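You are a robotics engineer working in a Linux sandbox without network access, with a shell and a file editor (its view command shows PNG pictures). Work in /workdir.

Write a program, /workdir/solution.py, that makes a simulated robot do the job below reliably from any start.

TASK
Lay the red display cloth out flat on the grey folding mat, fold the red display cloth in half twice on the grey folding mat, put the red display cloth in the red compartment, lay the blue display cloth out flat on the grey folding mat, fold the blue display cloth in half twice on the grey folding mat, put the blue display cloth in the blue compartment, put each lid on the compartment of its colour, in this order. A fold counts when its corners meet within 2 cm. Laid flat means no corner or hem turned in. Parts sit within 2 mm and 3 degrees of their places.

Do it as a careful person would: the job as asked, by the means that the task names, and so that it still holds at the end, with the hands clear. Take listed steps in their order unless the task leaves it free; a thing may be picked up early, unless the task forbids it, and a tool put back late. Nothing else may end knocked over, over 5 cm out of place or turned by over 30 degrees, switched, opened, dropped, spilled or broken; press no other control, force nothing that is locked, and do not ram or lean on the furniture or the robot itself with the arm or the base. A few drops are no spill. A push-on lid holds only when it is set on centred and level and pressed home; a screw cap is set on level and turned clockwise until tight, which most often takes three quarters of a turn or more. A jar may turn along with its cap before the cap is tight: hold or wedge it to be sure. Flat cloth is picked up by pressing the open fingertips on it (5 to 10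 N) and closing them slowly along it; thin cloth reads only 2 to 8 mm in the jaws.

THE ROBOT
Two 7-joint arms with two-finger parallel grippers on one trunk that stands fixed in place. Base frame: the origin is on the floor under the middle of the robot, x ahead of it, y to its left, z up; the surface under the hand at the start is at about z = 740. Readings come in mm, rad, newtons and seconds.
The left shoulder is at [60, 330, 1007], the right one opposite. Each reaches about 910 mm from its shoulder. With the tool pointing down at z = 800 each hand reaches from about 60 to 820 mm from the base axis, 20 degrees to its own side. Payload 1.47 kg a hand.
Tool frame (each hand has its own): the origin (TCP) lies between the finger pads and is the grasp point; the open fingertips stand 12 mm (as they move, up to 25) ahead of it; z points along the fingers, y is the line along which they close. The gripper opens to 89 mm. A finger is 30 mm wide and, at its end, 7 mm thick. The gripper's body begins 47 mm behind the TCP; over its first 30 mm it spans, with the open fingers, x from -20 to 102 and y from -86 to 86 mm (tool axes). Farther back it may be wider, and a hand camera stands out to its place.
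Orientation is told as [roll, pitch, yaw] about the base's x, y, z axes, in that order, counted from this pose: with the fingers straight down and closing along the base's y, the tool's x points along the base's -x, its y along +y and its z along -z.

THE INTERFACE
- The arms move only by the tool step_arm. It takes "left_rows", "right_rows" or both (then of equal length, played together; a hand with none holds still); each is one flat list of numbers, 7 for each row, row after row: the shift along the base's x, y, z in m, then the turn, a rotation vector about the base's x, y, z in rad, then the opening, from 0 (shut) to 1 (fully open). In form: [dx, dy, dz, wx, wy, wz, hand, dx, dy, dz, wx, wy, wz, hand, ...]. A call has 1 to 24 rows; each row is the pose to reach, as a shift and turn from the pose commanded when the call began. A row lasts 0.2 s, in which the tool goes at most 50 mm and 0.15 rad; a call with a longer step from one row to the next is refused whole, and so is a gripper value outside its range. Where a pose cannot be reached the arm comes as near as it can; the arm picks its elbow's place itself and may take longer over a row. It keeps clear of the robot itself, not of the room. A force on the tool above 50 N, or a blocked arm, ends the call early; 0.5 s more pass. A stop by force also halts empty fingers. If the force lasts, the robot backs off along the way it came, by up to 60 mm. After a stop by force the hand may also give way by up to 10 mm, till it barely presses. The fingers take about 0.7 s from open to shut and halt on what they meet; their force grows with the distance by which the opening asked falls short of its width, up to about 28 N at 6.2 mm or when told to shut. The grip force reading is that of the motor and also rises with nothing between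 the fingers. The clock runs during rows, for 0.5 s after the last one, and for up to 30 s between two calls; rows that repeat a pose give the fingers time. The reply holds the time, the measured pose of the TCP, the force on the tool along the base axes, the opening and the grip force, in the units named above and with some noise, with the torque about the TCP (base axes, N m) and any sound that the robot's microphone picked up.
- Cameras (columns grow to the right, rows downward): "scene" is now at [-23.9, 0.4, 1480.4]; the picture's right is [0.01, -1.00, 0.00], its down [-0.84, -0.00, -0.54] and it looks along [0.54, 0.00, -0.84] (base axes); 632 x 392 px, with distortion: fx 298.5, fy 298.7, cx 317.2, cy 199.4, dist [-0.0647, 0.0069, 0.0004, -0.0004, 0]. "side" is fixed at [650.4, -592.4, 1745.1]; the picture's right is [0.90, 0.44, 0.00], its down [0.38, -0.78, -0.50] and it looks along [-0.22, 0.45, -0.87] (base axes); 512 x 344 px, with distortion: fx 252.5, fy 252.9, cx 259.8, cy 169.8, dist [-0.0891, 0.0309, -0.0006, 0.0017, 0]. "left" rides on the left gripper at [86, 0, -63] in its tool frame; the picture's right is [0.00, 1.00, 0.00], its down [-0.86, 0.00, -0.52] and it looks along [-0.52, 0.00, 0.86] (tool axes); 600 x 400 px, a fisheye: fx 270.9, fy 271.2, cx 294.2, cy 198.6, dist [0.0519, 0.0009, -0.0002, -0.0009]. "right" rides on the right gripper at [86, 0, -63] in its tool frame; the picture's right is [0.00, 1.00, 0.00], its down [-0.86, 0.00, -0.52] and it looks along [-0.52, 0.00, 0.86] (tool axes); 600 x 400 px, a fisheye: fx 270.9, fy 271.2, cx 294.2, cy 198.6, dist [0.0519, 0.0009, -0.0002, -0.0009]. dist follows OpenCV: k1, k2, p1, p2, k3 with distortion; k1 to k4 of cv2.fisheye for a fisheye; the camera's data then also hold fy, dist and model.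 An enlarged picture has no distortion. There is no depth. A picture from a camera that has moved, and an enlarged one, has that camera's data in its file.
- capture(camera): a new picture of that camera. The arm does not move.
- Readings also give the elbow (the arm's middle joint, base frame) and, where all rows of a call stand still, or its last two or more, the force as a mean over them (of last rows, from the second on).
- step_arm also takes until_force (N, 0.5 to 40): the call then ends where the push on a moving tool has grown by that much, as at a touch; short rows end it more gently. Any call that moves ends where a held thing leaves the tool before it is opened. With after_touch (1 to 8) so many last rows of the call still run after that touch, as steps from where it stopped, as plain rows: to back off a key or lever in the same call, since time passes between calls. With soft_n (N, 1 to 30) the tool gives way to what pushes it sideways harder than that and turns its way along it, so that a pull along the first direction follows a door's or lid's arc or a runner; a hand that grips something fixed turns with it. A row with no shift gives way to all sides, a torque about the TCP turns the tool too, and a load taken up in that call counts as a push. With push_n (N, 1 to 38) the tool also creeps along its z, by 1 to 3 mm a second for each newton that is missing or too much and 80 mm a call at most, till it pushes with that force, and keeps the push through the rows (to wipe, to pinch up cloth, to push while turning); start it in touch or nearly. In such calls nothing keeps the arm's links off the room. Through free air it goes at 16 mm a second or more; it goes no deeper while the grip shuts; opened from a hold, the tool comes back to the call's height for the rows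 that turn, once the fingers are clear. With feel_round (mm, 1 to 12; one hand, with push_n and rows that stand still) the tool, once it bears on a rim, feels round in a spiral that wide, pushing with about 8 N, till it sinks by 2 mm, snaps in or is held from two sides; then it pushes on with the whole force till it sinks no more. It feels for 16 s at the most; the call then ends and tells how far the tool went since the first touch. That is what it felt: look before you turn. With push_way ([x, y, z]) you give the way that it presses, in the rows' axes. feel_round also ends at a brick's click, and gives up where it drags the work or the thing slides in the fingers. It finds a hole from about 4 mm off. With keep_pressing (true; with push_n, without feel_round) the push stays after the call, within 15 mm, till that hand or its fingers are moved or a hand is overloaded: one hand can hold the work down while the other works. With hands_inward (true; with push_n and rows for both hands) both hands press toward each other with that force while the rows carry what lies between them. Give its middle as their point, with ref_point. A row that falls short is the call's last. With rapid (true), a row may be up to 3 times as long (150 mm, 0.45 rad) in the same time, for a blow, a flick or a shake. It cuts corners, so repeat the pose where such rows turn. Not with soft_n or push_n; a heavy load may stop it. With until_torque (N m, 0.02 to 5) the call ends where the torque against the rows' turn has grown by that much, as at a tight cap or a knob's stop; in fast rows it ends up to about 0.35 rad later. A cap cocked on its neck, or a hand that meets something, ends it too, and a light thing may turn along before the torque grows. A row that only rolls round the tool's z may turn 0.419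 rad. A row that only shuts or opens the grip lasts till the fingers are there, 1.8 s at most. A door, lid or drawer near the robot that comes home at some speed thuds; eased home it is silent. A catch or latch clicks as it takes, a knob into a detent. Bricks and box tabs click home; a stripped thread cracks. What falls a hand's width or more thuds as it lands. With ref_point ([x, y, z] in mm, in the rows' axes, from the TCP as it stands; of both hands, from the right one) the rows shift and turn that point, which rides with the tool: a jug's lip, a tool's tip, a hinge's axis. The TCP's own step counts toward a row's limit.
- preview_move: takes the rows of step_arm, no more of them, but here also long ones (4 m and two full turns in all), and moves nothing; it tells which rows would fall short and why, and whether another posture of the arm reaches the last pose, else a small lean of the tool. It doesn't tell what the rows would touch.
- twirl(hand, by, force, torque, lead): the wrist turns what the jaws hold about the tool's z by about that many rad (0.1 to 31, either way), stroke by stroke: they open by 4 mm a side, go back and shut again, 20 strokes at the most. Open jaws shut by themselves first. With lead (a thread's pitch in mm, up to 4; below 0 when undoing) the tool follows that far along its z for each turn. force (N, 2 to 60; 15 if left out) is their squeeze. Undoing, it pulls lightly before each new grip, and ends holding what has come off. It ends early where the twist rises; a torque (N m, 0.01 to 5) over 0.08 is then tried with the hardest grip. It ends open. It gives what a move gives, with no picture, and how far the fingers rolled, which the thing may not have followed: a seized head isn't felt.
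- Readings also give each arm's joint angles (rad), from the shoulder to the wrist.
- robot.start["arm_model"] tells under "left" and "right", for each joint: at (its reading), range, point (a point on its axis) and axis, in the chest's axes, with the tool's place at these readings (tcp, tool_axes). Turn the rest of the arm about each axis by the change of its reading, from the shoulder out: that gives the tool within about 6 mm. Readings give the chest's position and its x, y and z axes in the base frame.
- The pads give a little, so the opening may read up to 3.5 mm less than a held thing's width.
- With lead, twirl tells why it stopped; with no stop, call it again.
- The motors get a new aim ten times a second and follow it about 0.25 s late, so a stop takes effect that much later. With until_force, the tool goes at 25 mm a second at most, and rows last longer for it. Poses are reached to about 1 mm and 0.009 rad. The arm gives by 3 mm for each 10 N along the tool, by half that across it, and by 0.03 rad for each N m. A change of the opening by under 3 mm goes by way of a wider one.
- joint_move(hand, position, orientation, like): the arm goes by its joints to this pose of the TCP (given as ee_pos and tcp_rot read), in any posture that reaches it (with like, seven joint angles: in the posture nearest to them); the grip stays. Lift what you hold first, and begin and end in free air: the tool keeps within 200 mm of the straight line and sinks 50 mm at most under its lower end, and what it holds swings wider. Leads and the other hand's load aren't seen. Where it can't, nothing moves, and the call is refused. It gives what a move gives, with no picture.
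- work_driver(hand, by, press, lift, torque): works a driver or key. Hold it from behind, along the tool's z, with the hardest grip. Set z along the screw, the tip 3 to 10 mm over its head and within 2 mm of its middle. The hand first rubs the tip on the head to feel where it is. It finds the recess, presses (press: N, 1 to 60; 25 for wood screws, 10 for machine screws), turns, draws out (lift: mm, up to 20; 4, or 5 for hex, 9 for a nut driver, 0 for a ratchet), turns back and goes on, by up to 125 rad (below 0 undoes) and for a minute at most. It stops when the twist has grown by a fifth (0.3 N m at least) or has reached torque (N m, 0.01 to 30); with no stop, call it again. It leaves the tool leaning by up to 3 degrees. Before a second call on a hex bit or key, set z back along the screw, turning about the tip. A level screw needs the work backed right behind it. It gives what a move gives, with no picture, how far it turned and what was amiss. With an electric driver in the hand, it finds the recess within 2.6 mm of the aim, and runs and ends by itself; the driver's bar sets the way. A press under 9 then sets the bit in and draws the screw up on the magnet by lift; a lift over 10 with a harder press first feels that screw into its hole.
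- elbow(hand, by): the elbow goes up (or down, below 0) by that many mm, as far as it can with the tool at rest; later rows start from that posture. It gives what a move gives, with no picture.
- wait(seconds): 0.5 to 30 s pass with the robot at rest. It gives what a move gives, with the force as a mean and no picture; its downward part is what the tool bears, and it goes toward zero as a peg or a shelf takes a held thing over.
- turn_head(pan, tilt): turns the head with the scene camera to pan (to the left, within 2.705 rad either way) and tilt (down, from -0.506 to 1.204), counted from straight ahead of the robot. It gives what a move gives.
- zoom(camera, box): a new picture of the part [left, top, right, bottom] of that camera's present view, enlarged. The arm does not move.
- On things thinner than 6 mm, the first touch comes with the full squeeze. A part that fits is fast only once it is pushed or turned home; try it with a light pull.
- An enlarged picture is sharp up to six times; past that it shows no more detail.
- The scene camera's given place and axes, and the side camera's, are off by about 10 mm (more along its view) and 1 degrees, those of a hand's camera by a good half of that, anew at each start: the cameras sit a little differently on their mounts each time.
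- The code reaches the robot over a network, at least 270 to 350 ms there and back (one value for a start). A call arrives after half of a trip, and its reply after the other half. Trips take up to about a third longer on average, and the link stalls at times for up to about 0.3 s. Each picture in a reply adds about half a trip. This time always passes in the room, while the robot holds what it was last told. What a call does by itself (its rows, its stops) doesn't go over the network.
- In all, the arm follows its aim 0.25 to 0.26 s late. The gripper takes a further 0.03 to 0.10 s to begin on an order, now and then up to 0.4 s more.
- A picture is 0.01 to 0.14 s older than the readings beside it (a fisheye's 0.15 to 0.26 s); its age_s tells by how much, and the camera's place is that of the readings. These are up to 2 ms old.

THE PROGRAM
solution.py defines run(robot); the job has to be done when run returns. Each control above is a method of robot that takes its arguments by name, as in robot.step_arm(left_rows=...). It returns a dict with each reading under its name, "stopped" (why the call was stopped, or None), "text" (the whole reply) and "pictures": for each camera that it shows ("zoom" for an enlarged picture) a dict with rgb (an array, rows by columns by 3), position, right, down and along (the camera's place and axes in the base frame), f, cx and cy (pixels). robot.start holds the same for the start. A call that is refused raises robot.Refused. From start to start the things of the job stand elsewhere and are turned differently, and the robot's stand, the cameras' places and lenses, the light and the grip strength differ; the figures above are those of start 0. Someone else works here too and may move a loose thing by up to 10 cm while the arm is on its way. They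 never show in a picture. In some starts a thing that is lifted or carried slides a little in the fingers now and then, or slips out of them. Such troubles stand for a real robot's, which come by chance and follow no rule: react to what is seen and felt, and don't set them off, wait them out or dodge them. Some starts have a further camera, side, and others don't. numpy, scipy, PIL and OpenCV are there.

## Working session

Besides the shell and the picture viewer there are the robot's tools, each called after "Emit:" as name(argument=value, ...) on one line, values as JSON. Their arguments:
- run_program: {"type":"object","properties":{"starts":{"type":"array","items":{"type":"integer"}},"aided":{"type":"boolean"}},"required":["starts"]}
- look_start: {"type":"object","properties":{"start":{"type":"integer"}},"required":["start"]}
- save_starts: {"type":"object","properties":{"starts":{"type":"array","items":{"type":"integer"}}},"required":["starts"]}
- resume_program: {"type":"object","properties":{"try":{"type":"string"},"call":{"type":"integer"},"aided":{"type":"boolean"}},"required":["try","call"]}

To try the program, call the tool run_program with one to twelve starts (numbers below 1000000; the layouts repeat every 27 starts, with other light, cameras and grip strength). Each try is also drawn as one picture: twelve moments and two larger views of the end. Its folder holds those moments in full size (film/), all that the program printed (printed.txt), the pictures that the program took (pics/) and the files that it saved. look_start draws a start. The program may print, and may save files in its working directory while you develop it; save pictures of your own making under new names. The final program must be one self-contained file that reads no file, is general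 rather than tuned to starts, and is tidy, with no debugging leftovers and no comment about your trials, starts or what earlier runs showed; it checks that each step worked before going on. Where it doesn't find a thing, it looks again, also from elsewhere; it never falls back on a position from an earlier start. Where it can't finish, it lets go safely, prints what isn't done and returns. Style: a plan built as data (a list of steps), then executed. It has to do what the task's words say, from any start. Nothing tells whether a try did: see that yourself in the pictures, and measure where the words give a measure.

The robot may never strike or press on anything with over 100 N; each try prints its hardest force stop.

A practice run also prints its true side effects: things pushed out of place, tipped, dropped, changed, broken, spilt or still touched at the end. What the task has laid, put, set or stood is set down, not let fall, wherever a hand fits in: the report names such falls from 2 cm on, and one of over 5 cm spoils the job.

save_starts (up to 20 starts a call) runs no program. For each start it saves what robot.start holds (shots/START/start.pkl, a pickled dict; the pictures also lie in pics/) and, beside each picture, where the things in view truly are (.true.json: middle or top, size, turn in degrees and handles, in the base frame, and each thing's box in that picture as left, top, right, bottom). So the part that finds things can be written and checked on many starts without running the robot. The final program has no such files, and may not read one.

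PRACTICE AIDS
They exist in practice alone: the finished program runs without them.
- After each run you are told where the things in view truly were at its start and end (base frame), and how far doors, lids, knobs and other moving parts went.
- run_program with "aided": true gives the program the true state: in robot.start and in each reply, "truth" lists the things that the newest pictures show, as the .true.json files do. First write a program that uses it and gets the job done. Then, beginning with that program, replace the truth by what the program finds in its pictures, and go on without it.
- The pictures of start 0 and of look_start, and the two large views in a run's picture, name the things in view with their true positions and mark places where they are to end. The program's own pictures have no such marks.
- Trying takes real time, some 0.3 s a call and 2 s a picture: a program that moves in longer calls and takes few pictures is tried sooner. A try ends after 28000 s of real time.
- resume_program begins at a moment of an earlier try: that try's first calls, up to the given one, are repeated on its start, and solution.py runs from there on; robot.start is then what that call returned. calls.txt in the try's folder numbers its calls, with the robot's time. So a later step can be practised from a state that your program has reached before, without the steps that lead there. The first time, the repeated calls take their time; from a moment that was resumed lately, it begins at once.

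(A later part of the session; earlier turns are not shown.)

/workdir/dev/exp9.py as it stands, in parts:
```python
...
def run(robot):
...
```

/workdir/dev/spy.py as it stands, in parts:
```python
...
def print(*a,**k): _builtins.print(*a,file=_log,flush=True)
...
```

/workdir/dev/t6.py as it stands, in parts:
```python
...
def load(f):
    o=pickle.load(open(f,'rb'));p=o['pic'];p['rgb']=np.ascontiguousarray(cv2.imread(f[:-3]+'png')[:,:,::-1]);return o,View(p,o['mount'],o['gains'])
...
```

```bash
cd /workdir; cat dev/spy.py dev/exp9.py dev/exp8.py dev/res.py dev/snaps.py dev/mock.py dev/show.sh
```

```text
# ---------------- development harness ----------------
import time as _time, pickle as _pickle, os as _os, traceback as _tb, sys as _sys
cv2.setNumThreads(1);np.set_printoptions(precision=2,suppress=True,linewidth=200)
import signal as _signal, threading as _threading, builtins as _builtins
class Watchdog(BaseException): pass
def _alarm(*a): raise Watchdog()
_log=open('log.txt','w')
def print(*a,**k): _builtins.print(*a,file=_log,flush=True)
class Spy:
    def __init__(s,robot,limit=900):
        _signal.signal(_signal.SIGALRM,_alarm);_signal.alarm(limit)
        t=_threading.Timer(limit+90,lambda:_os._exit(3));t.daemon=True;t.start()
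        s._r=robot;s.start=robot.start;s.Refused=robot.Refused;s.n=0;s.truth={};s.t0=_time.time();s.last=robot.start;s._truth(robot.start);s.job=None
        try: s.id=int(_os.getcwd().split('start')[-1].split('_')[0])
        except Exception: s.id=0
    def _truth(s,o):
        t=o.get('truth',[])
        if isinstance(t,dict): t=t['things']
        for x in t: s.truth[x['name']]=x
        return t
    def __getattr__(s,name):
        def f(**k):
            try: o=getattr(s._r,name)(**k);s.n+=1
            except s.Refused as e: print('   REFUSED',name,e);raise
            opts={a:(round(b,2) if isinstance(b,float) else b) for a,b in k.items() if not a.endswith('_rows') and a not in('box','position','orientation','like')}
            fr=_sys._getframe(1);who=[]
            while fr and len(who)<2:
                if isinstance(fr.f_locals.get('self'),Job) and not fr.f_code.co_name.startswith(('<','_')): who.append(fr.f_code.co_name)
                fr=fr.f_back
            who='<'.join(who)
            line='#%d %s %s%s r%.0f t%s'%(s.n,who,'' if name=='step_arm' else name,list(opts.values()) or '',_time.time()-s.t0,o.get('time_s',''))
            if 'left_ee_pos' in o:
                s.last=o
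                for h in('left','right'):
                    if h+'_rows' in k or k.get('hand')==h:
                        line+=' | %s n%d %s F%s w%.1f g%.0f j%.1f,%.1f,%.1f,%.1f'%(h[0].upper(),len(k.get(h+'_rows',[]))//7,o[h+'_ee_pos'],[round(x) for x in o[h+'_ft_force']],o[h+'_grip_width'],o[h+'_grasp_force'],o[h+'_joint angles'][2],*o[h+'_joint angles'][4:])
                ex=[l for l in o['text'].split('\n') if not l.startswith(('left_','right_','chest','head','time_s','left joints','right joints'))]
                if ex: line+=' !! '+' / '.join(ex)
            print(line.replace(', ',','))
            if o.get('pictures'):
                tr=s._truth(o)
                for c,p in o['pictures'].items():
                    cam=k.get('camera','scene');j=s.job
                    cv2.imwrite('p%03d.png'%s.n,p['rgb'][:,:,::-1],[cv2.IMWRITE_PNG_COMPRESSION,1])
                    _pickle.dump(dict(pic={a:b for a,b in p.items() if a!='rgb'},cam=cam,who=who,truth=tr,mount=j and j.eyes.mount[cam],gains=j and j.eyes.gains[cam],mat=j and j.mat and j.mat.numbers(),box=j and j.box and j.box.numbers(),
                                      reading={a:b for a,b in s.last.items() if a not in('pictures','truth','text')}),open('p%03d.pkl'%s.n,'wb'))
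            return o
        return f
def _after(cls,name,fn):
    old=getattr(cls,name)
    def _new(self,*a,**k):
        r=old(self,*a,**k)
        try: fn(self,r,*a)
        except Exception: print(_tb.format_exc())
        return r
    setattr(cls,name,_new)
_looks=[]
def _save(): _pickle.dump(_looks,open('looks.pkl','wb'))
def _cl(self,c,colour,*a):
    t=self.robot.truth.get(colour+' display cloth',{});_looks.append(dict(n=self.robot.n,colour=colour,outline=c.outline,truth=t,grips={},step=_sys._getframe(2).f_code.co_name));_save()
    print('   CLOTH',colour,'spread %.2f'%c.spread,'sides',c.sides().round(),'cut',c.corners_cut().round(),'TRUE',t.get('lies_open'),t.get('top_z'),np.array(t.get('own_corners',[]),int).tolist())
_after(Job,'see_cloth',_cl)
_old_pinch=Job.pinch
def _pinch(self,grips,poses,*a,**k):
    if _looks: _looks[-1]['grips']={h:tuple(g[:2]) for h,g in grips.items()};_save()
    try: return _old_pinch(self,grips,poses,*a,**k)
    finally:
        if _looks: _looks[-1]['widths']={h:self.arms.width(h) for h in grips};_save()
Job.pinch=_pinch
def _rel(self,name,key,spot):
    t=self.robot.truth.get(name)
    return (spot.xy.round(1),round(np.degrees(spot.yaw),1)) if not t else ('err',(spot.xy-t[key][:2]).round(1),round(np.degrees(wrap(spot.yaw-np.radians(t['yaw']),np.pi/2)),1))
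_after(Eyes,'calibrate',lambda self,r,*a:print('   CAL',*_rel(self,'grey folding mat','top',r[0]),np.round(r[1],2),{c:(m*[1,1,1,1e3,1e3,1e3]).round(1).tolist() for c,m in self.mount.items()}))
_after(Job,'survey',lambda self,r,*a:print('   HEIGHT',self.arms.height_error))
_after(Job,'see_box',lambda self,r,*a:print('   BOX',*_rel(self,'cloth box','centre',self.box)))
_after(Job,'see_lid',lambda self,r,c,*a:print('   LID',*_rel(self,c+' box lid','centre',r)))
def _lf(self,r,*a):
    t=_spy[0].truth.get(self.colour+' box lid')
    if _sys._getframe(2).f_code.co_name!='find_lid': print('   LIDFIT',r.middle.round(1),'tilt %.1f seen %.2f'%(np.degrees(r.tilt),r.seen),t and ('err',(r.middle-t['centre']+[0,0,4]).round(1),round(float(np.degrees(wrap(r.yaw-np.radians(t['yaw']),np.pi/2))),1),t['tilt']))
_spy=[]
_after(Lid,'fit',_lf)
_after(Job,'__init__',lambda self,r,robot:_spy.append(robot))
_after(Block,'fit',lambda self,r,v,s,*a:_sys._getframe(2).f_code.co_name in('box_stands','see_box') and print('   BOXFIT',(r[0].numbers()-s.numbers()).round(2),round(r[1],2)))
_after(Job,'__init__',lambda self,r,robot:setattr(robot,'job',self))
_old_fc=find_corner
def find_corner(view,colour,near,*a):
    p=_old_fc(view,colour,near,*a);t=_spy[0].truth.get(colour+' display cloth',{})
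    print('   CORNER',near.round(),p.round(),'TRUE',np.array(t.get('own_corners',[]),int).tolist());return p
def trace(*names):
    def after(self,res,*a):
        fr=_sys._getframe(1)
        while fr and fr.f_code.co_name not in names: fr=fr.f_back
        if not fr: return
        r=self.robot;h=min(HANDS,key=lambda h:self.pose[h].z);o=r._r.zoom(camera=h,box=[134,50,454,370]);r._truth(o);r.k=vars(r).get('k',0)+1
        cv2.imwrite('t%03d.png'%r.k,o['pictures']['zoom']['rgb'][:,:,::-1])
        print('   TRACE%d'%r.k,fr.f_code.co_name[:4],*('%s%d,%d,%d w%.1f'%(h[0],*m.xy,m.z-MAT_Z,m.opening) for h in HANDS for m in[self.measured(h)] if m.z<930),'|',*('%d,%d,%d'%(x,y,z-MAT_Z) for x,y,z in r.truth[(_looks[-1]['colour'])+' display cloth']['own_corners']))
    _after(Arms,'play',after)
def _kind(name,k):
    old=getattr(Cloth,name)
    def _new(self,*a):
        r=old(self,*a)
        for g in r: _kinds[id(g[0])]=(k,g)
        return r
    setattr(Cloth,name,_new)
_kinds={}
for _n,_k in(('side_pairs','S'),('triangle_pairs','t'),('hem_pairs','h'),('head_and_tail_pairs','d'),('single_grips','s')): _kind(_n,_k)
def _fts(self,r,*a): _looks[-1]['kind']=[_kinds[id(g)][0] for g in r[0].values() if id(g) in _kinds][0]
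_after(Job,'first_to_suit',_fts)
def _flat(self,r,*a): _looks[-1]['flat']=True;_save()
_after(Job,'lay_flat',_flat)
def snap(j,tag):
    r=j.robot;h=min(HANDS,key=lambda h:j.arms.pose[h].z);r.zoom(camera=h,box=[134,50,454,370]);t=r.truth[_looks[-1]['colour']+' display cloth']
    print('   SNAP',(tag,r.n,_looks[-1]['colour'],t['own_corners'],t['top_z'],j.arms.width(h)))
def _run(robot,run=run):
    PLAN[:]=[s._replace(action=getattr(Job,s.action.__name__,s.action)) for s in PLAN];run(robot)
V2={'a40':(40,.55),'a56':(56,.55),'a48n':(48,0)}
LOW,HIGH=OVER_THE_WALL,((165,80),(110,105),(60,90),(15,45),(0,10))
V3={'30L':(30,LOW),'44L':(44,LOW),'30H':(30,HIGH),'44H':(44,HIGH)}
def run(robot):
    r=Spy(robot,1600);k=[r.id,r.id,r.id]
    def pick(i,V):
        k[i]+=1;v=list(V)[k[i]%len(V)];_looks[-1]['variant']=v;print('   VARIANT',v);return V[v]
    def again(j,c):
        global AT,LEAN
        AT,LEAN=pick(1,V2);j.fold_again(c)
    def put(j,c):
        global FOUR_LAYERS,OVER_THE_WALL
        d,OVER_THE_WALL=pick(2,V3);FOUR_LAYERS=FOUR_LAYERS._replace(depth=d);j.stow(c)
    _after(Job,'fold_over',lambda j,res,*a:snap(j,'fold%d'%a[-1]))
    _after(Job,'spread_fingers',lambda j,res,*a:snap(j,'swept'))
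    _after(Job,'smooth_open_corner',lambda j,res,*a:snap(j,'smooth'))
    _after(Job,'box_stands',lambda j,res,*a:snap(j,'drag'))
    _after(Job,'release',lambda j,res,*a:_sys._getframe(2).f_code.co_name=='carry_packet' and snap(j,'in'))
    PLAN[:]=[s._replace(action={'fold_again':again,'stow':put}.get(s.action.__name__,s.action)) for s in PLAN[:-2]]
    try: _run(r)
    except BaseException: print(_tb.format_exc())
trace('quarter','jog','carry_packet');LEAN=.55
def jog(j):
    arms=j.arms;hand='left';c=j.cloth;O=c.corners()[2]
    for side,along in((LEFT,18),(1,-18)):
        g=c.side_grip(side,along);p=j.astride(g,arms.pose[hand].facing*0-.3).but(xy=g.xy-g.inward*20,lean=(0,0),opening=0,z=MAT_Z-.5)
        arms.travel({hand:p.shifted(z=30)});arms.take_bearings([hand]);print('TEST jog')
        arms.move({hand:p},{hand:p.shifted(g.inward*30)},speed=40)
        arms.move({hand:p.shifted(g.inward*10,2)},{hand:p.shifted(z=40)},speed=80)
    j.see_cloth('red',c.middle,130);O=j.cloth.corners()[2];print('TEST stroke')
    j.stroke({hand:Grip(O,unit(j.cloth.middle-O))},{hand:-.5},4)
def run(robot):
    r,j=restored(robot,700)
    try:
        j.smooth_corners(j.see_cloth('red',j.work.xy));j.see_cloth('red',j.work.xy);j.fold_once('red');j.fold_again('red');jog(j);j.stow('red');print('STOWED',r.truth['red display cloth'])
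    except BaseException: print(_tb.format_exc())

def restored(robot,limit):
    r=Spy(robot,limit);st=dict(r.start);st.update(r.wait(seconds=0.5));st['arm_model']={h:{'point':[[60.,330*SIDE[h],0]]} for h in HANDS}
    st['pictures']={c:robot.capture(camera=c)['pictures'][c] for c in('scene',*HANDS)};r.start=st;j=Job(r)
    R={320.2: ({'scene': [4.521079026501903, 9.078422851827533, -11.55954153813177, -0.00993995400065368, 0.005596746251966469, 0.020770589303515392], 'right': [-5.019695327652332, 4.447328888996845, -3.4708802942557404, -0.0025087825608753893, 0.004698574397311853, 0.0004710237536689477], 'left': [2.3210476451876394, 0.023250257582804496, -4.4685715602923155, -0.006507270589016474, -0.002772193474651235, -0.0005973051295277609]}, {'scene': [1.0001109139307898, 0.9994158598542945, 1.0004738043188164], 'right': [0.9639302330709356, 0.9977495674878691, 1.0413141245521762], 'left': [1.0224901593982618, 0.9869855663742698, 0.9912674933502599]}, [539.4453715649328, -14.101494238974764, 0.006688488488197339], [524.5632085394615, -296.63690549952184, 0.005779803263510144], {'left': -0.6046665704951693, 'right': -0.6607179492473279}), 227.5: ({'scene': [-0.8887228607019687, 3.4608666894304743, 7.835247850514507, -0.018690620741731067, -0.014018924048883188, -0.0036641033431503317], 'right': [-7.945115129488913, 0.5046371856827373, 2.491123706698297, -0.007890748808619692, 0.010054724843449197, -0.004502256007545382], 'left': [0.06465999853443415, -0.35552618597928964, -8.705349432993064, -0.006633541405097666, -0.0042074332446250555, -0.0034595275454761608]}, {'scene': [0.9927127178127346, 0.9994307142302014, 1.0079734596859213], 'right': [0.9713550233004387, 1.005674385356219, 1.0244299291702805], 'left': [0.9799984944078687, 1.005255832047966, 1.0154154053344233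]}, [440.02412688229094, -114.36608459069714, 0.0030661979105177234], [424.76657818424064, -397.2236873776993, 0.002204232273952565], {'left': -0.5739479706832117, 'right': -0.6739479706831207}), 383.0: ({'scene': [1.2944002133048675, -6.356818418845142, 20.315421210773753, -0.0058354471446409924, -0.0011005919344875882, 0.01635773968869787], 'right': [1.8325587983528833, 6.336244869973629, -5.354201293346718, 0.00040352846519878493, -0.0054778977340696425, 0.005033904788603056], 'left': [-0.6622084185169858, -2.636852356311631, -3.0890335308481323, -0.0013106450630289844, -0.00015128377291705942, 0.012002262549145425]}, {'scene': [0.9719147733762994, 1.0015674515282653, 1.0280998200237847], 'right': [0.9595776251243749, 1.0017270158345695, 1.042102109116304], 'left': [0.9602797039428274, 0.9967044897194407, 1.0467583428829392]}, [490.26169013846743, 84.74566204215407, 0.0007994850352679073], [475.2934540746876, -197.4807103206601, 0.0007639906619449652], {'left': -0.7958829010885938, 'right': -0.45994798001584514})};M,G,mat,box,H=R[min(R,key=lambda t:abs(t+1.5-st['time_s']))];print('BEGIN',_time.ctime())
    j.eyes.mount.update({c:np.array(v) for c,v in M.items()});j.eyes.gains.update({c:np.array(v) for c,v in G.items()})
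    j.mat=Spot(*mat);j.box=Spot(*box);j.arms.height_error=H;j.arms.take_bearings(HANDS)
    j.work=Spot(*j.mat.at(np.clip(j.mat.local((480, 0)), (-46, -12), (35, 5))), j.mat.yaw)
    return r,j
import sys,re,numpy as np,os
from scipy.spatial.distance import pdist
# spread of the corners (3D/2D) at each stage; with V=stage the layers' offsets from the bottom one
rows=[];V=os.environ.get('V','').split(',')
for d in sys.argv[1:]:
    order=None;row=None;last=None
    for l in open(d+'/log.txt'):
        if l.startswith('   CLOTH'): last=np.array(eval(l[l.index('[['):])) if '[[' in l else last
        if l.startswith('Done: lay'): order=[np.argmax(last[:,:2]@v) for v in((1,1),(-1,1),(-1,-1),(1,-1))];row=[d.split('start')[-1]+l.split()[3][0]];rows.append(row);inbox=0
        if l.startswith('   VARIANT'): row.append(l.split()[1])
        if l.startswith('   SNAP') and order:
            tag,n,col,c,top,w=eval(l[8:]);inbox|=tag=='in';c=np.array(c)[order]-[0,0,742+4*inbox];tag='end' if inbox and tag=='smooth' else tag
            if tag=='fold2': s='H%.0f,%.0f'%(np.linalg.norm(c[0]-c[1]),np.linalg.norm(c[2]-c[3]))
            else: s='%s %.0f/%.0f'%(tag[:2],pdist(c).max(),pdist(c[:,:2]).max())+(' w%.1f'%w if tag=='drag' else '')+(' top%d'%top if tag=='end' else '')
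            if tag in V: s+='[z%d|'%c[0,2]+'|'.join('%d,%d,%d'%tuple(c[i]-c[0]*[1,1,0]) for i in(1,2,3))+']'
            row.append(s)
print('\n'.join(' '.join(r) for r in sorted(rows,key=lambda r:r[2:3])))
import pickle,sys,traceback
exec(''.join(open(f'/workdir/dev/{n}.py').read() for n in('head','motion','vision','cloth','job','plan')))
class Fake:
    class Refused(Exception): pass
    def __init__(s,k):
        s.start=pickle.load(open(f'/workdir/shots/{k}/start.pkl','rb'));s.r=dict(s.start);s.rot={h:Rotation.from_euler('y',np.pi) for h in HANDS};s.rows=0
    def step_arm(s,**k):
        s.r=dict(s.r,stopped=None,text='')
        for h in HANDS:
            if h+'_rows' in k:
                R=np.reshape(k[h+'_rows'],(-1,7));assert len(R)<=24
                P=np.vstack([np.zeros(7),R]);assert np.linalg.norm(np.diff(P[:,:3],axis=0),axis=1).max()<=.05*(3 if k.get('rapid') else 1)
                row=R[min(1,len(R)-1)] if 'until_force' in k else R[-1]
                if 'until_force' in k: s.r['stopped']='force'
                s.r[h+'_ee_pos']=list(np.add(s.r[h+'_ee_pos'],row[:3]*1e3));s.rot[h]=Rotation.from_rotvec(row[3:6])*s.rot[h]
                s.r[h+'_tcp_rot']=list((s.rot[h]*Rotation.from_euler('y',-np.pi)).as_euler('xyz'));s.r[h+'_grip_width']=max(s.w,row[6]*89)
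        s.rows+=len(R);return s.r
    w=2.2
    def joint_move(s,**k): return s.r
    def turn_head(s,**k): return s.r
    def wait(s,**k): return s.r
    def capture(s,camera): return {'pictures':{camera:s.start['pictures'][camera]}}
    def zoom(s,camera,box): return {'pictures':{'zoom':s.start['pictures'][camera]}}
def rect(c,a,b):
    P=c+np.array([[-a,-b],[a,-b],[a,b],[-a,b],[-a,-b]])/2
    return Cloth(np.vstack([np.linspace(p,q,200,endpoint=False) for p,q in zip(P,P[1:])]))
find_corner=lambda v,c,near,*o:near
if __name__=='__main__':
  for m in[(440,86),(490,-64),(640,86),(640,36),(590,-64),(440,-114),(540,-14)]:
    r=Fake(0);j=Job(r);j.mat=Spot(*m,0);j.box=Spot(m[0]-15,m[1]-283,0);j.work=Spot(*j.mat.at(np.clip(j.mat.local((480, 0)), (-46, -12), (35, 5))),0)
    def sc(colour,near=None,radius=215):
        j.view=j.look_down(j.work.xy if near is None else near,radius);j.cloth=nxt;j.cloth_outline[colour]=nxt.outline;return nxt
    j.see_cloth=sc;j.see_box=lambda hand='right':j.look_down(j.box.xy,230,hand,380,j.facing_along(hand,j.box.xy,np.pi/2));j.box_stands=lambda:True
    try:
        nxt=rect(j.mat.at((50,150)),120,150);j.pull_aside('blue')
        nxt=rect(j.work.xy,250,250);sc('red');g=j.first_to_suit(nxt.side_pairs());print(g[0]['right'].xy.round(),end='');nxt.single_grips([]);nxt.hem_pairs([]);j.pinch(*g);j.spread_out();j.lay_flat('red');j.smooth_corners(nxt)
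        nxt=rect(j.work.xy+(62,0),124,250);j.fold_once('red')
        nxt=rect(j.work.xy+(62,-62),124,124);j.fold_again('red');j.stow('red');j.stow('blue');j.withdraw();print(m,'ok',r.rows)
    except Exception: print(m,traceback.format_exc()[-500:])
#!/bin/bash
d=${1:-$(ls -d runs/* | tail -1)}; date; python3 dev/folds.py $d; rm -f pics/m.png
grep -E 'CLOTH|TRACE|STOWED|Error|Setback|Trying|TEST|!!' $d/log.txt | sed -E 's/ j[0-9.,-]+//g; s/ r[0-9]+ t[0-9.]+//; s/, /,/g; s/ flat \w+//; s/\. /,/g' | cut -c1-160
rm -f pics/m2.png; python3 dev/m.py 10 192 $d/t*.png 2>/dev/null && cp pics/m.png pics/m2.png; PACK=1 FIT=1 python3 dev/looks.py 320 6 $d
python3 -c "
import cv2,numpy as np
cv2.imwrite('pics/m.png',np.vstack([i for i in(cv2.imread('pics/m.png'),cv2.imread('pics/m2.png')) if i is not None]))"
```

```bash
cd /workdir; cat dev/vision.py
```

```text
# ---------------------------------------------------------------- seeing

class Spot:
    """A place on the table with a direction."""

    def __init__(self, x, y, yaw):
        self.xy, self.yaw = np.array([x, y], float), float(yaw)
        self.axes = np.array([towards(yaw), across(towards(yaw))])

    def at(self, local):
        return self.xy + np.asarray(local, float) @ self.axes

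    def local(self, xy):
        return (xy - self.xy) @ self.axes.T

    def numbers(self):
        return np.array([*self.xy, self.yaw])


def ring(xy, radius, z=TABLE_Z):
    return np.array([[*(xy + radius * towards(angle)), z] for angle in np.arange(12) * np.pi / 6])


def lifted(xy, z):
    xy = np.asarray(xy, float)
    return np.concatenate([xy, np.broadcast_to(z, xy.shape[:-1])[..., None]], axis=-1)


class View:
    """A picture with its camera. mount corrects the camera's place (a shift and a turn), gains its colour cast."""

    def __init__(self, picture, mount=np.zeros(6), gains=np.ones(3)):
        self.picture, self.gains = picture, gains
        axes = np.array([picture["right"], picture["down"], picture["along"]])
        self.position = picture["position"] + mount[:3] @ axes
        self.axes = Rotation.from_rotvec(mount[3:]).as_matrix() @ axes
        self.focal = np.array([picture["f"], picture.get("fy", picture["f"])])
        self.centre = np.array([picture["cx"], picture["cy"]])
        self.fisheye = picture.get("model") == "fisheye"
        self.distortion = np.array(picture.get("dist", np.zeros(5)), float)

    def pixels(self, points):
        seen = (points - self.position) @ self.axes.T
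        flat = seen[..., :2] / np.maximum(seen[..., 2:], 1.0)
        radius = np.linalg.norm(flat, axis=-1, keepdims=True) + 1e-9
        if self.fisheye:
            angle = np.arctan(radius)
            bent = flat / radius * angle * np.polyval([*self.distortion[::-1], 1], angle ** 2)
        else:
            k1, k2, p1, p2, k3 = self.distortion
            square = np.minimum(radius, 1.6) ** 2
            bent = flat * (np.polyval([k3, k2, k1, 1], square) + 2 * flat @ [[p2], [p1]]) + square * [p2, p1]
        return bent * self.focal + self.centre

    def colours(self, points):
        """The colours seen at a grid of points; black outside the picture."""
        pixels = np.clip(self.pixels(points), -9, 9999).astype(np.float32)
        return Colours(cv2.remap(self.picture["rgb"].astype(np.float32), pixels, None, cv2.INTER_LINEAR) * self.gains)

    def relative_to(self, middle, turn):
        """The same view, told in the frame of a thing that stands at the middle with that turn."""
        view = copy(self)
        view.position, view.axes = turn.inv().apply(self.position - middle), turn.inv().apply(self.axes)
        return view

    def rays(self, points):
        return (points - self.position) @ self.axes.T

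    def hits(self, rays, z):
        """Where rays given in the camera's axes meet the level z."""
        ways = rays @ self.axes
        return self.position[:2] + ways[:, :2] * ((z - self.position[2]) / ways[:, 2])[:, None]


class Colours:
    """Colour ratios, which hardly depend on the light, and the materials they stand for."""

    def __init__(self, rgb):
        red, green, blue = np.moveaxis(np.log(rgb + 4), -1, 0)
        self.rgb = rgb
        self.lit = rgb.max(axis=-1) > 28
        self.greenness = green - (red + blue) / 2
        self.warmth = red - green
        self.tint = {"red": red - green, "blue": blue - red}
        self.shows = {"red": self.lit & (red - green > 0.36) & (blue - green > -0.08),
                      "blue": self.lit & (blue - red > 0.32) & (blue - green > 0.16)}
        self.wood = self.lit & (red - green > -0.06) & (blue - green < -0.05) & (red - blue > 0.06)
        self.table = self.lit & (self.greenness > 0.07) & (red - green < -0.02) & (blue - green < 0.0)
        self.grey = self.lit & ~self.table & (np.abs(red - green) < 0.17) & (np.abs(blue - green) < 0.17)


class TopView:
    """A view redrawn from straight above, true to scale at the level z."""

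    def __init__(self, view, middle, half, z, grain):
        steps = np.arange(-half, half, grain)
        self.grain = grain
        self.xy = np.stack(np.meshgrid(middle[0] + steps, middle[1] + steps), axis=-1)
        self.colours = view.colours(lifted(self.xy, z))

    def disc(self, radius):
        return cv2.getStructuringElement(cv2.MORPH_ELLIPSE, (2 * max(round(radius / self.grain), 1) + 1,) * 2)

    def patches(self, colour, least_area=4000):
        """The patches of a colour, each as its outline and the mask of a band round it."""
        mask = cv2.medianBlur(self.colours.shows[colour].astype(np.uint8), 3)
        for contour in cv2.findContours(mask, cv2.RETR_EXTERNAL, cv2.CHAIN_APPROX_NONE)[0]:
            if cv2.contourArea(contour) * self.grain ** 2 >= least_area:
                filled = cv2.drawContours(np.zeros_like(mask), [contour], 0, 1, cv2.FILLED)
                band = cv2.dilate(filled, self.disc(10)) > cv2.dilate(filled, self.disc(3))
                yield self.xy[contour[::-1, 0, 1], contour[::-1, 0, 0]], band


def enclosing(outline):
    """The smallest rectangle round the points: its spot and its sides."""
    middle, sides, degrees = cv2.minAreaRect(outline.astype(np.float32))
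    return Spot(*middle, np.radians(degrees)), np.array(sides)


class Edges:
    """Points measured on the outline of an upright block that is expected at a spot."""

    def __init__(self, view, spot, block, reach):
        self.view = view
        offsets = np.linspace(-reach - 3, reach + 3, int(4 * reach) + 13)
        found, self.tried = [], 0
        for normal, out, places in block.sides():
            z = block.foot if spot.local(view.position[:2]) @ normal > out else block.top
            grid = ((places[:, None] + np.arange(-4, 5))[..., None, None] * across(normal)
                    + (out + offsets)[:, None] * normal)
            colours = view.colours(lifted(spot.at(grid), z).reshape(-1, len(offsets), 3))
            profiles = block.outward_rise(colours).reshape(grid.shape[:3]).mean(axis=1)
            slopes = gaussian_filter1d(profiles, 2.5, axis=1, order=1, mode="nearest")
            lit = colours.lit.reshape(grid.shape[:3]).all(axis=1)
            self.tried += len(places)
            for place, profile, slope, visible in zip(places, profiles, slopes, lit):
                k = 6 + np.argmax(slope[6:-6])
                bend = 2 * slope[k] - slope[k - 1] - slope[k + 1]
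                if visible[k - 6:k + 7].all() and profile[k + 6] - profile[k - 6] > block.contrast and bend > 0:
                    offset = offsets[k] + 0.25 * np.clip((slope[k + 1] - slope[k - 1]) / bend, -2, 2)
                    point = lifted(spot.at(place * across(normal) + (out + offset) * normal), z)
                    found.append([*view.rays(point), z, *normal, out])
        found = np.reshape(found, (-1, 7))
        self.rays, self.z, self.normals, self.distances = found[:, :3], found[:, 3], found[:, 4:6], found[:, 6]

    def misses(self, spot, view=None):
        """How far outside the outline each point lies if the block stands at the spot."""
        points = spot.local((view or self.view).hits(self.rays, self.z))
        return (points * self.normals).sum(axis=1) - self.distances


class Block:
    """An upright rectangular thing, and the colour measure that rises on crossing its outline outward."""

    def __init__(self, size, foot, top, outward_rise, contrast):
        self.size, self.foot, self.top = np.array(size, float), foot, top
        self.outward_rise, self.contrast = outward_rise, contrast

    def sides(self):
        for normal in np.array([[1.0, 0], [0, 1], [-1, 0], [0, -1]]):
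            half = abs(across(normal) @ self.size) / 2 - 12
            yield normal, abs(normal @ self.size) / 2, np.linspace(-half, half, int(half / 5))

    def fit(self, view, spot, reaches=(20, 8, 3)):
        """The spot that suits the view best, and the share of the outline that is seen there."""
        for reach in reaches:
            edges = Edges(view, spot, self, reach)
            if len(edges.z) < 12:
                return spot, 0.0
            first = np.array([*spot.numbers(), 0.0])
            best = least_squares(lambda v: np.r_[edges.misses(Spot(*v[:3])) - v[3], (v - first) * [.01, .01, 1, .5]],
                                 first, loss="cauchy", f_scale=reach / 5, x_scale=[1, 1, 0.01, 1]).x
            spot = Spot(*best[:3])
        return spot, np.sum(np.abs(edges.misses(spot) - np.clip(best[3], -1.5, 1.5)) < 1.5) / edges.tried


MAT = Block(MAT_SIZE, MAT_Z, MAT_Z, lambda colours: colours.greenness.clip(-0.05, 0.25), 0.04)
BOX = Block(BOX_SIZE, TABLE_Z, BOX_TOP, lambda colours: -colours.warmth.clip(-0.25, 0.3), 0.08)


def lid_inlay(colour):
    return Block((INLAY_SIDE, INLAY_SIDE), 0, 0, lambda colours: -colours.tint[colour], 0.3)


def find_mat(view):
    """The grey rectangle that has green table all round it."""
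    top = TopView(view, (600, 0), 700, MAT_Z, 5)
    table = top.colours.table.astype(np.float32)
    grey = top.colours.grey.astype(np.float32)
    cells = np.stack(np.meshgrid(*[np.arange(-300, 301, top.grain)] * 2), axis=-1)
    options = []
    for yaw in np.radians(np.arange(-42, 43, 6)):
        beyond = (np.abs(Spot(0, 0, yaw).local(cells)) - MAT.size / 2).max(axis=-1)
        inside, border = ((beyond > -40) & (beyond < 0)).astype(np.float32), ((beyond > 0) & (beyond < 25)).astype(np.float32)
        score = cv2.filter2D(grey, -1, inside / inside.sum()) * cv2.filter2D(table, -1, border / border.sum())
        options.append((score.max(), *top.xy.reshape(-1, 2)[score.argmax()], yaw))
    spot, seen = MAT.fit(view, Spot(*max(options)[1:]), (25, 12))
    return spot if max(options)[0] > 0.3 else None


def framed_squares(top, colour):
    """The spots of the patches that have wood round them: lids and compartments."""
    for outline, band in top.patches(colour):
        spot, sides = enclosing(outline)
        if top.colours.wood[band].mean() > 0.35 and 70 < sides.min() and sides.max() < 230:
            yield spot


def find_box(view, near):
    top = TopView(view, near, 520, BOX_FLOOR + 15, 2)
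    options = []
    for red, blue in product(*(framed_squares(top, colour) for colour in COLOURS)):
        if abs(np.linalg.norm(blue.xy - red.xy) - BOX_SIZE[0] / 2) < 40:
            options.append(BOX.fit(view, Spot(*(red.xy + blue.xy) / 2, heading(blue.xy - red.xy)), (28, 14, 7, 3)))
    return max(options, key=lambda option: option[1], default=(None, 0.0))


class Lid:
    """A lid in space: the middle of its top and its turn."""

    def __init__(self, colour, middle, turn, seen=0.0):
        self.colour, self.middle, self.turn, self.seen = colour, middle, turn, seen
        self.xy, self.z, self.yaw = middle[:2], middle[2], heading(turn.apply([1, 0, 0]))
        self.tilt = np.arccos(min(turn.apply([0, 0, 1])[2], 1.0))

    @staticmethod
    def level(colour, spot, z):
        return Lid(colour, lifted(spot.xy, z), Rotation.from_euler("z", spot.yaw))

    def moved(self, shift, turn):
        return Lid(self.colour, self.middle + shift, turn * self.turn, self.seen)

    def fit(self, view, reaches=(12, 7, 4, 3)):
        """The lid as the view shows it, going by the edge of its coloured inlay."""
        lid, origin = self, Spot(0, 0, 0)

        def misses(change):
            return edges.misses(origin, view.relative_to(lid.middle + change[:3], Rotation.from_rotvec(change[3:]) * lid.turn))

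        for reach in reaches:
            edges = Edges(view.relative_to(lid.middle, lid.turn), origin, lid_inlay(self.colour), reach)
            if len(edges.z) < 12:
                return Lid(self.colour, self.middle, self.turn)
            spread = np.repeat([30.0, 0.3], 3)
            change = least_squares(lambda v: np.r_[misses(v), v / spread], np.zeros(6),
                                   loss="cauchy", f_scale=reach / 5, x_scale=spread, max_nfev=30).x
            seen = np.sum(np.abs(misses(change)) < 1.5) / edges.tried
            lid = Lid(self.colour, lid.middle + change[:3], Rotation.from_rotvec(change[3:]) * lid.turn, seen)
        return lid


def find_lid(view, colour, near, z):
    """The lid of that colour, which is told from a compartment by its knob, or None."""
    lids = []
    for spot in framed_squares(TopView(view, near, 450, z, 2), colour):
        lid = Lid.level(colour, spot, z).fit(view)
        knob = view.colours(ring(lid.xy, 4, lid.z + 10)[None])
        if lid.seen > 0.5 and knob.shows[colour].mean() < 0.5:
            lids.append(lid)
    return max(lids, key=lambda lid: lid.seen, default=None)


def find_cloth(view, colour, near, half, grain, box):
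    """The outline of the patch of that colour nearest to the place that lies on the table and is not framed by wood."""
    top = TopView(view, near, half, MAT_Z + 1, grain)
    for z in (TABLE_Z, BOX_TOP):
        in_sight = top.xy + (view.position[:2] - top.xy) * (z - MAT_Z) / (view.position[2] - MAT_Z)
        top.colours.shows[colour] &= (np.abs(box.local(in_sight)) > BOX.size / 2).any(axis=-1)
    ground, wood = top.colours.table | top.colours.grey, top.colours.wood
    options = [(distance(outline.mean(axis=0), near) + 900 * wood[band].mean(), outline)
               for outline, band in top.patches(colour) if wood[band].mean() < 0.5 and ground[band].mean() > 0.33]
    return min(options, key=lambda option: option[0], default=(0, None))[1]


def squared_corner(points, yaw, outward):
    """The corner, on the outward side, of the rectangle with that yaw round the points."""
    axes = np.array([axis * np.sign(axis @ outward) for axis in Spot(0, 0, yaw).axes])
    return (points @ axes.T).max(axis=0) @ axes


def find_corner(view, colour, near, yaw, outward):
    """The squared corner of the cloth that lies close to the place."""
    outlines = [outline for outline, _ in TopView(view, near, 45, MAT_Z + 1, 1).patches(colour, 200)]
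    if not outlines:
        raise Setback(f"a corner of the {colour} cloth is not where it was")
    return squared_corner(np.vstack(outlines), yaw, outward)


class Eyes:
    """Takes pictures and knows how each camera really sits."""

    def __init__(self, robot, arms):
        self.robot, self.arms = robot, arms
        self.full = dict(robot.start["pictures"])
        self.mount = {camera: np.zeros(6) for camera in self.full}
        self.gains = {camera: np.ones(3) for camera in self.full}

    def look(self, camera, points=None):
        """A new view from the camera, enlarged round the points if any are given."""
        if points is None:
            picture = self.full[camera] = self.robot.capture(camera=camera)["pictures"][camera]
        else:
            picture = self.robot.zoom(camera=camera, box=self.box_round(camera, points))["pictures"]["zoom"]
        return View(picture, self.mount[camera], self.gains[camera])

    def box_round(self, camera, points):
        picture = dict(self.full[camera])
        if camera in HANDS:
            tcp, turn = self.arms.tool_frame(camera)
            picture.update(zip(("right", "down", "along"), turn.apply(CAMERA_AXES)), position=tcp + turn.apply(CAMERA_AT))
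        pixels = View(picture, self.mount[camera]).pixels(points)
        size = np.array(picture["rgb"].shape[1::-1])
        low = np.clip(pixels.min(axis=0), 0, size - 40)
        return [int(number) for number in (*low, *np.clip(pixels.max(axis=0), low + 40, size))]

    def calibrate(self, pictures, mat):
        """Fits the cameras' mounts and the mat's spot to (camera, picture) pairs. Returns the spot and each share seen."""
        cameras = sorted({camera for camera, _ in pictures})
        spread = np.concatenate([np.repeat([6.0, 0.01], 3) * (1 if camera in HANDS else 2) for camera in cameras])
        numbers = np.concatenate([mat.numbers(), *(self.mount[camera] for camera in cameras)])

        def views(numbers):
            mounts = dict(zip(cameras, numbers[3:].reshape(-1, 6)))
            return [View(picture, mounts[camera]) for camera, picture in pictures]

        def misses(numbers, edges):
            return [seen.misses(Spot(*numbers[:3]), view) for seen, view in zip(edges, views(numbers))]

        for reaches in ((30, 18), (8,), (4,), (3,)):
            edges = [Edges(view, MAT.fit(view, Spot(*numbers[:3]), reaches)[0], MAT, reaches[-1]) for view in views(numbers)]
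            numbers = least_squares(lambda v: np.concatenate([*misses(v, edges), 0.5 * v[3:] / spread]), numbers,
                                    loss="soft_l1", f_scale=reaches[-1] / 6, x_scale=np.r_[5, 5, 0.01, spread], max_nfev=40).x
        mat = Spot(*numbers[:3])
        self.mount.update(zip(cameras, numbers[3:].reshape(-1, 6)))
        for (camera, _), view in zip(pictures, views(numbers)):
            grey = np.median(TopView(view, mat.xy, 140, MAT_Z, 5).colours.rgb.reshape(-1, 3), axis=0) + 1
            self.gains[camera] = grey.mean() / grey
        return mat, [np.sum(np.abs(miss) < 1.5) / seen.tried for miss, seen in zip(misses(numbers, edges), edges)]
```

```bash
cd /workdir; V=fold4,smooth,end python3 dev/snaps.py runs/035* | cut -c1-260
```

```text
1b H8,17 a40 fo 24/11[z4|-6,5,4|-8,-1,17|0,-4,25] sw 24/18 sm 23/19[z4|-6,5,4|-9,7,16|-15,11,18] 44H dr 16/10 w3.4 in 18/15 en 17/14 top779[z8|0,-5,7|-5,-8,19|6,-13,17]
13b H17,6 a40 fo 20/20[z1|-2,-1,8|-6,4,11|-2,-16,9] sw 16/16 sm 15/15[z1|-2,0,7|-5,5,8|1,-9,7] 44H dr 19/19 w3.8 in 28/27 en 24/24 top768[z1|3,-7,6|-7,0,6|8,-19,6]
14r H13,12 a40 fo 25/21[z2|3,-5,13|-11,2,10|-3,-17,20] sw 23/21 sm 23/20[z1|5,-5,10|-11,2,10|-1,-15,18] 44H dr 25/24 w4.2 in 39/36 en 39/37 top766[z4|3,-18,12|-22,-13,9|-4,-37,17]
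16b H9,17 a40 fo 23/20[z1|8,2,1|3,5,9|8,-14,17] sw 27/23 sm 27/24[z1|9,2,1|17,-1,10|19,-15,14] 30H dr 28/25 w3.2 in 29/26 en 29/26 top765[z1|7,-1,1|9,-1,11|16,-20,14]
17r H13,18 a40 fo 33/23[z4|4,-8,6|1,-2,7|-15,-18,27] sw 28/18 sm 22/11[z4|4,-7,5|3,-3,6|-1,-11,23] 30H dr 22/12 w3.8 44H
18b H6,8 a40 fo 18/15[z1|2,1,5|-9,11,12|-1,-2,17] sw 66/66 sm 67/67[z1|2,1,5|-17,14,10|36,-27,11]
2r H8,15 a40 fo 39/30[z1|-6,3,2|-6,-2,12|-27,-13,26] sw 37/29 sm 36/27[z1|-7,1,3|-6,-3,12|-22,-16,24] 44H dr 35/31 w6.5 in 31/28 en 30/28 top774[z1|-5,0,3|-6,-11,11|-19,-20,13]
22b H7,9 a40 fo 24/9[z1|-4,-2,4|-9,-3,20|-2,-1,25] sw 19/8 sm 19/8[z1|-4,-2,4|-8,-1,18|-3,-4,19] 30L dr 23/18 w3.3 in 30/24 en 30/25 top768[z1|-2,-1,4|-2,-6,20|13,-21,18]
8r H5,9 a40 fo 29/27[z1|5,5,2|-6,16,6|6,-8,17] sw 27/24 sm 22/21[z1|5,4,2|-3,17,6|8,-1,12] 44L dr 20/20 w3.4 in 32/32 en 33/33 top771[z1|11,-6,1|2,5,6|22,-21,10]
1r H5,23 a48n fo 20/15[z4|-5,1,3|-4,1,17|-15,-1,17] sw 26/23 sm 52/13[z3|-5,1,3|0,3,16|-12,6,53] 30H dr 18/13 w9.3 in 31/18 en 51/20 top799[z2|-15,4,19|-9,0,31|3,-5,53]
12b H2,9 a48n fo 20/17[z1|1,-1,2|-6,14,13|-9,8,16] sw 20/17 sm 19/17[z1|1,0,2|-6,15,11|-6,12,15] 30H dr 19/19 w9.1 in 25/20 en 20/19 top770[z1|-4,5,1|-9,6,18|3,-9,13]
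13r H13,8 a48n fo 18/8[z1|6,5,4|-1,8,4|6,4,18] sw 13/9 sm 11/9[z1|6,5,3|-2,9,2|4,7,8] 30H dr 13/13 w3.6 in 16/16 en 15/15 top776[z1|8,3,5|-4,12,2|7,5,7]
16r H8,9 a48n fo 17/12[z3|6,-4,3|3,8,10|0,2,18] sw 17/13 sm 15/14[z2|5,-4,2|3,10,5|4,5,14] 44L dr 14/13 w3.7 in 16/11 en 16/9 top769[z2|4,-5,2|-2,0,4|3,-8,15]
18b H5,13 a48n fo 35/22[z1|-4,5,1|-22,3,28|-3,-8,17] sw 23/19 sm 54/25[z1|-4,5,1|-10,6,54|8,-12,42]
22r H11,8 a48n fo 28/28[z2|-3,-10,3|-12,16,7|-10,6,8] sw 27/27 sm 27/27[z1|-3,-10,3|-11,16,6|-1,5,5] 44H dr 29/29 w4.8 in 23/21 en 22/21 top768[z6|2,-12,3|-7,7,10|6,-10,8]
3b H5,15 a48n fo 23/21[z1|3,3,2|-5,-3,6|-13,-11,12] sw 30/28 sm 26/24[z1|2,3,2|-10,-2,6|-19,-9,12] 44L dr 26/25 w4.1 in 30/28 en 34/9 top789[z1|1,-1,2|-6,-2,6|3,-3,35]
6b H8,4 a48n fo 16/9[z1|0,0,7|-3,7,15|-1,-2,13] sw 16/10 sm 15/9[z1|1,0,6|-2,8,13|4,3,11] 30L dr 24/22 w9.7 in 26/24 en 26/24 top766[z1|-1,2,7|-6,2,17|12,-14,6]
12r H5,9 a56 fo 13/10[z1|1,3,3|-1,10,10|-1,9,11] sw 14/11 sm 13/11[z1|1,3,2|-1,11,8|3,10,9] 44L dr 13/10 w6.2 in 13/9 en 13/11 top767[z1|1,-1,2|0,10,8|7,3,7]
14b H15,15 a56 fo 15/13[z5|0,-5,8|-4,1,11|-10,-8,13] sw 16/13 sm 22/9[z3|-1,-5,10|-4,3,10|-8,-1,23]
18r H8,13 a56 fo 39/27[z1|-7,-2,3|-14,-4,5|-15,-22,30] sw 28/17 sm 21/16[z1|-7,-1,3|-5,-1,8|2,-14,17] 44H dr 17/14 w8.0 in 32/28 en 32/28 top768[z1|3,-9,2|5,-12,9|13,-25,16]
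18b H17,4 a56
2b H11,11 a56 fo 20/14[z1|5,-1,9|-6,3,6|-8,-5,19] sw 16/8 sm 11/9[z1|5,0,7|-3,4,6|0,-3,12] 30L dr 13/13 w3.3 in 18/16 en 15/15 top766[z4|-1,0,11|-10,3,8|0,-8,12]
3r H4,14 a56 fo 21/18[z1|2,-3,2|-15,2,3|-11,6,16] sw 28/26 sm 56/21[z1|1,-2,2|-20,2,1|-11,11,55] 30L dr 21/21 w6.4 in 24/20 en 23/23 top767[z1|1,-1,2|-21,5,2|0,3,8]
6r H2,3 a56 fo 17/15[z1|1,2,2|-8,13,7|-7,2,16] sw 16/15 sm 51/16[z1|1,2,2|-1,16,6|8,6,51] 44H dr 18/17 w6.3 in 20/19 en 20/19 top788[z1|2,-2,2|-2,17,8|8,3,10]
8b H9,14 a56 30H dr 81/77 w3.0 in 36/35 en 36/36 top772[z7|-5,-3,13|-1,-22,9|0,-36,12]
```

```bash
cd /workdir; ls runs | tail -14; ls runs/035_start1 | head -30; cat runs/035_start1/*.txt | grep -v '^#' | head -5 | cut -c1-300; python3 - <<'E'
import pickle
L=pickle.load(open('runs/035_start1/looks.pkl','rb'))
print(L[-1]['truth'])
E
```

```text
033_start14
034_start4
035_start1
035_start12
035_start13
035_start14
035_start16
035_start17
035_start18
035_start2
035_start22
035_start3
035_start6
035_start8
calls.txt
film
film.png
log.txt
looks.pkl
p003.pkl
p003.png
p004.pkl
p004.png
p006.pkl
p006.png
p008.pkl
p008.png
p010.pkl
p010.png
p012.pkl
p012.png
p014.pkl
p014.png
p016.pkl
p016.png
p025.pkl
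p025.png
p027.pkl
p027.png
p029.pkl
p029.png
p031.pkl
p031.png
p040.pkl
1 2.8 s step_arm
2 4.5 s turn_head
3 4.9 s capture
4 5.6 s zoom
5 8.8 s step_arm
{'name': 'blue display cloth', 'centre': [509.0, 6.0, 747.0], 'corners': [[433.0, 56.0, 751.0], [456.0, -68.0, 753.0], [581.0, -45.0, 748.0], [558.0, 73.0, 746.0]], 'top_z': 760.0, 'own_corners': [[549.0, 79.0, 760.0], [555.0, 75.0, 758.0], [558.0, 73.0, 746.0], [564.0, 68.0, 746.0]], 'lies_open': 0.26}
```

```bash
cd /workdir; cat dev/m.py; cat dev/folds.py; cat > dev/sp.py <<'E'
import sys,re,subprocess
# montage of the SNAP pictures with a tag
tag=sys.argv[1];cols,size=sys.argv[2:4];fs=[]
for d in sys.argv[4:]:
    for l in open(d+'/log.txt'):
        if l.startswith('   SNAP'):
            t=eval(l[8:])
            if t[0] in tag.split(','): fs.append('%s/p%03d.png'%(d,t[1]));print(d.split('start')[-1]+t[2][0],end=' ')
subprocess.run(['python3','dev/m.py',cols,size,*fs])
E
python3 dev/folds.py runs/035* | cut -c1-200
```

```text
import sys,cv2,numpy as np
# usage: m.py cols size files...
import os
if os.path.exists("/workdir/pics/m.png"): os.remove("/workdir/pics/m.png")
cols=int(sys.argv[1]);sz=int(sys.argv[2]);ims=[]
for f in sys.argv[3:]:
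    im=cv2.imread(f);s=sz/max(im.shape[:2]);im=cv2.resize(im,None,fx=s,fy=s,interpolation=cv2.INTER_AREA if s<1 else cv2.INTER_CUBIC)
    cv2.putText(im,f.split('/')[-1][:-4],(3,14),0,.45,(0,255,255),1);ims.append(im)
H=max(i.shape[0] for i in ims);W=max(i.shape[1] for i in ims)
rows=(len(ims)+cols-1)//cols;o=np.zeros((rows*H,cols*W,3),np.uint8)
for k,i in enumerate(ims):o[k//cols*H:k//cols*H+i.shape[0],k%cols*W:k%cols*W+i.shape[1]]=i
cv2.imwrite('/workdir/pics/m.png',o)
import pickle,glob,sys,numpy as np,itertools,re
from scipy.spatial.distance import pdist,squareform
for d in sys.argv[1:]:
    try: L=pickle.load(open(d+'/looks.pkl','rb'))
    except: continue
    out=[]
    for f in sorted(glob.glob(d+'/p*.pkl')):
        o=pickle.load(open(f,'rb'));n=int(f[-7:-4]);l=[x for x in L if x['n']==n]
        if not l: continue
        l=l[0];t=l['truth'];c=np.array(t['own_corners']);D=squareform(pdist(c));who=l.get('who','')
        pair=min((max(D[0,a],D[b,e]),D[0,a],D[b,e]) for a,b,e in((1,2,3),(2,1,3),(3,1,2)))
        if D.max()<60: out.append('%d:Q%.0f/%.0f%s'%(n,D.max(),pdist(c[:,:2]).max(),l.get('variant','')))
        elif pair[0]<45 and .44<t['lies_open']<.58: out.append('%d:H%.0f,%.0f%s'%(n,*pair[1:],l.get('variant','')))
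        elif t['lies_open']>.88: out.append('%d:F%.2f'%(n,t['lies_open']))
        else: out.append('.')
    log=open(d+'/log.txt').read()
    for k,m in re.findall(r"(STOWED|DRAGGED|PINCHED) (.*)",log):
        t=eval(m)
        if k[0]=='P': out.append('| w%s'%t);continue
        c=np.array(t['own_corners']);out.append('%s%.0f/%.0f'%(k[0],pdist(c).max(),pdist(c[:,:2]).max())+(' top%d'%t.get('top_z') if k[0]=='S' else ''))
    print(d.split('start')[-1],' '.join(out))
1 . . . . . 78:F0.97 87:F0.98 96:F0.95 104:F0.97 119:H5,23a48n 140:Q18/630H 144:Q18/6 . . . . . . 214:F0.93 223:F0.94 240:H17,8a40 262:Q23/1944H 266:Q23/19
12 . . . 57:F0.91 67:F0.98 75:F0.98 84:F0.98 92:F0.99 107:H5,9a56 128:Q13/1144L 132:Q13/11 . . . . 192:F0.96 201:F0.98 218:H2,9a48n 239:Q19/1730H 243:Q19/17
13 . . . . . . . 93:F0.94 . . . . 141:F0.98 149:F0.98 164:H8,13a48n 185:Q11/930H 189:Q11/9 . . . 238:F0.89 248:F0.97 256:F0.99 271:H17,6a40 292:Q15/1544H 296:Q15/15
14 . . . . . 74:F0.92 83:F0.96 99:H13,12a40 121:Q23/2044H 125:Q23/20 . . . . 180:F0.98 188:F0.98 203:H15,15a56 225:Q38/38 230:Q38/38 . . . . . . .
16 . . . 59:F0.98 67:F0.98 82:H8,9a48n 104:Q15/1444L 108:Q15/14 . . . . 165:F0.95 174:F0.97 182:F0.95 197:H9,17a40 219:Q27/2430H 223:Q27/24
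17 . . . . . . . . 110:F0.97 119:F0.97 127:F0.99 142:H18,13a40 163:Q22/1130H 167:Q22/1144H 184:Q10/9 189:Q10/9 . . . . . . . . . . .
18 . . . . 70:F0.96 81:F0.95 90:F0.97 98:F0.99 113:H13,8a56 134:Q21/1644H 138:Q21/16 . . . . 193:F0.94 202:F0.95 217:H5,13a48n 238:Q35/31 243:Q35/31 . . . 278:F0.96 286:F0.97 302:H6,8a40 . . . . . 365
2 . . . . . 80:F0.92 89:F0.96 105:H8,15a40 127:Q36/2744H 131:Q36/27 . . . . . . . . . . . . . . 283:F0.98 . 302:F0.95 311:F0.98 326:H11,11a56 347:Q11/930L 351:Q11/9
22 . . . . 70:F0.96 79:F0.95 88:F0.98 96:F0.97 111:H8,11a48n 132:Q27/2744H 136:Q27/27 . . . 185:F0.95 195:F0.97 204:F0.94 212:F0.95 221:F0.95 229:F0.97 238:F0.94 246:F0.97 255:F0.96 263:F0.98 278:H7,9
3 . . . . 63:F0.98 72:F0.99 88:H4,14a56 110:Q19/1930L 114:Q19/19 . . . . . 183:F0.96 193:F0.97 201:F0.98 216:H5,15a48n 238:Q26/2444L 242:Q26/24
6 . . . . . . . 100:F0.97 108:F0.99 123:H3,2a56 144:Q17/1544H 148:Q17/15 . . . 194:F0.96 203:F0.97 212:F0.98 220:F0.99 236:H8,4a48n 257:Q15/930L 261:Q15/9
8 . . . 57:F0.97 65:F0.98 80:H5,9a40 101:Q22/2144L 105:Q22/21 . . . . . . 178:F1.00 187:F0.99 202:H14,9a56 . .
```

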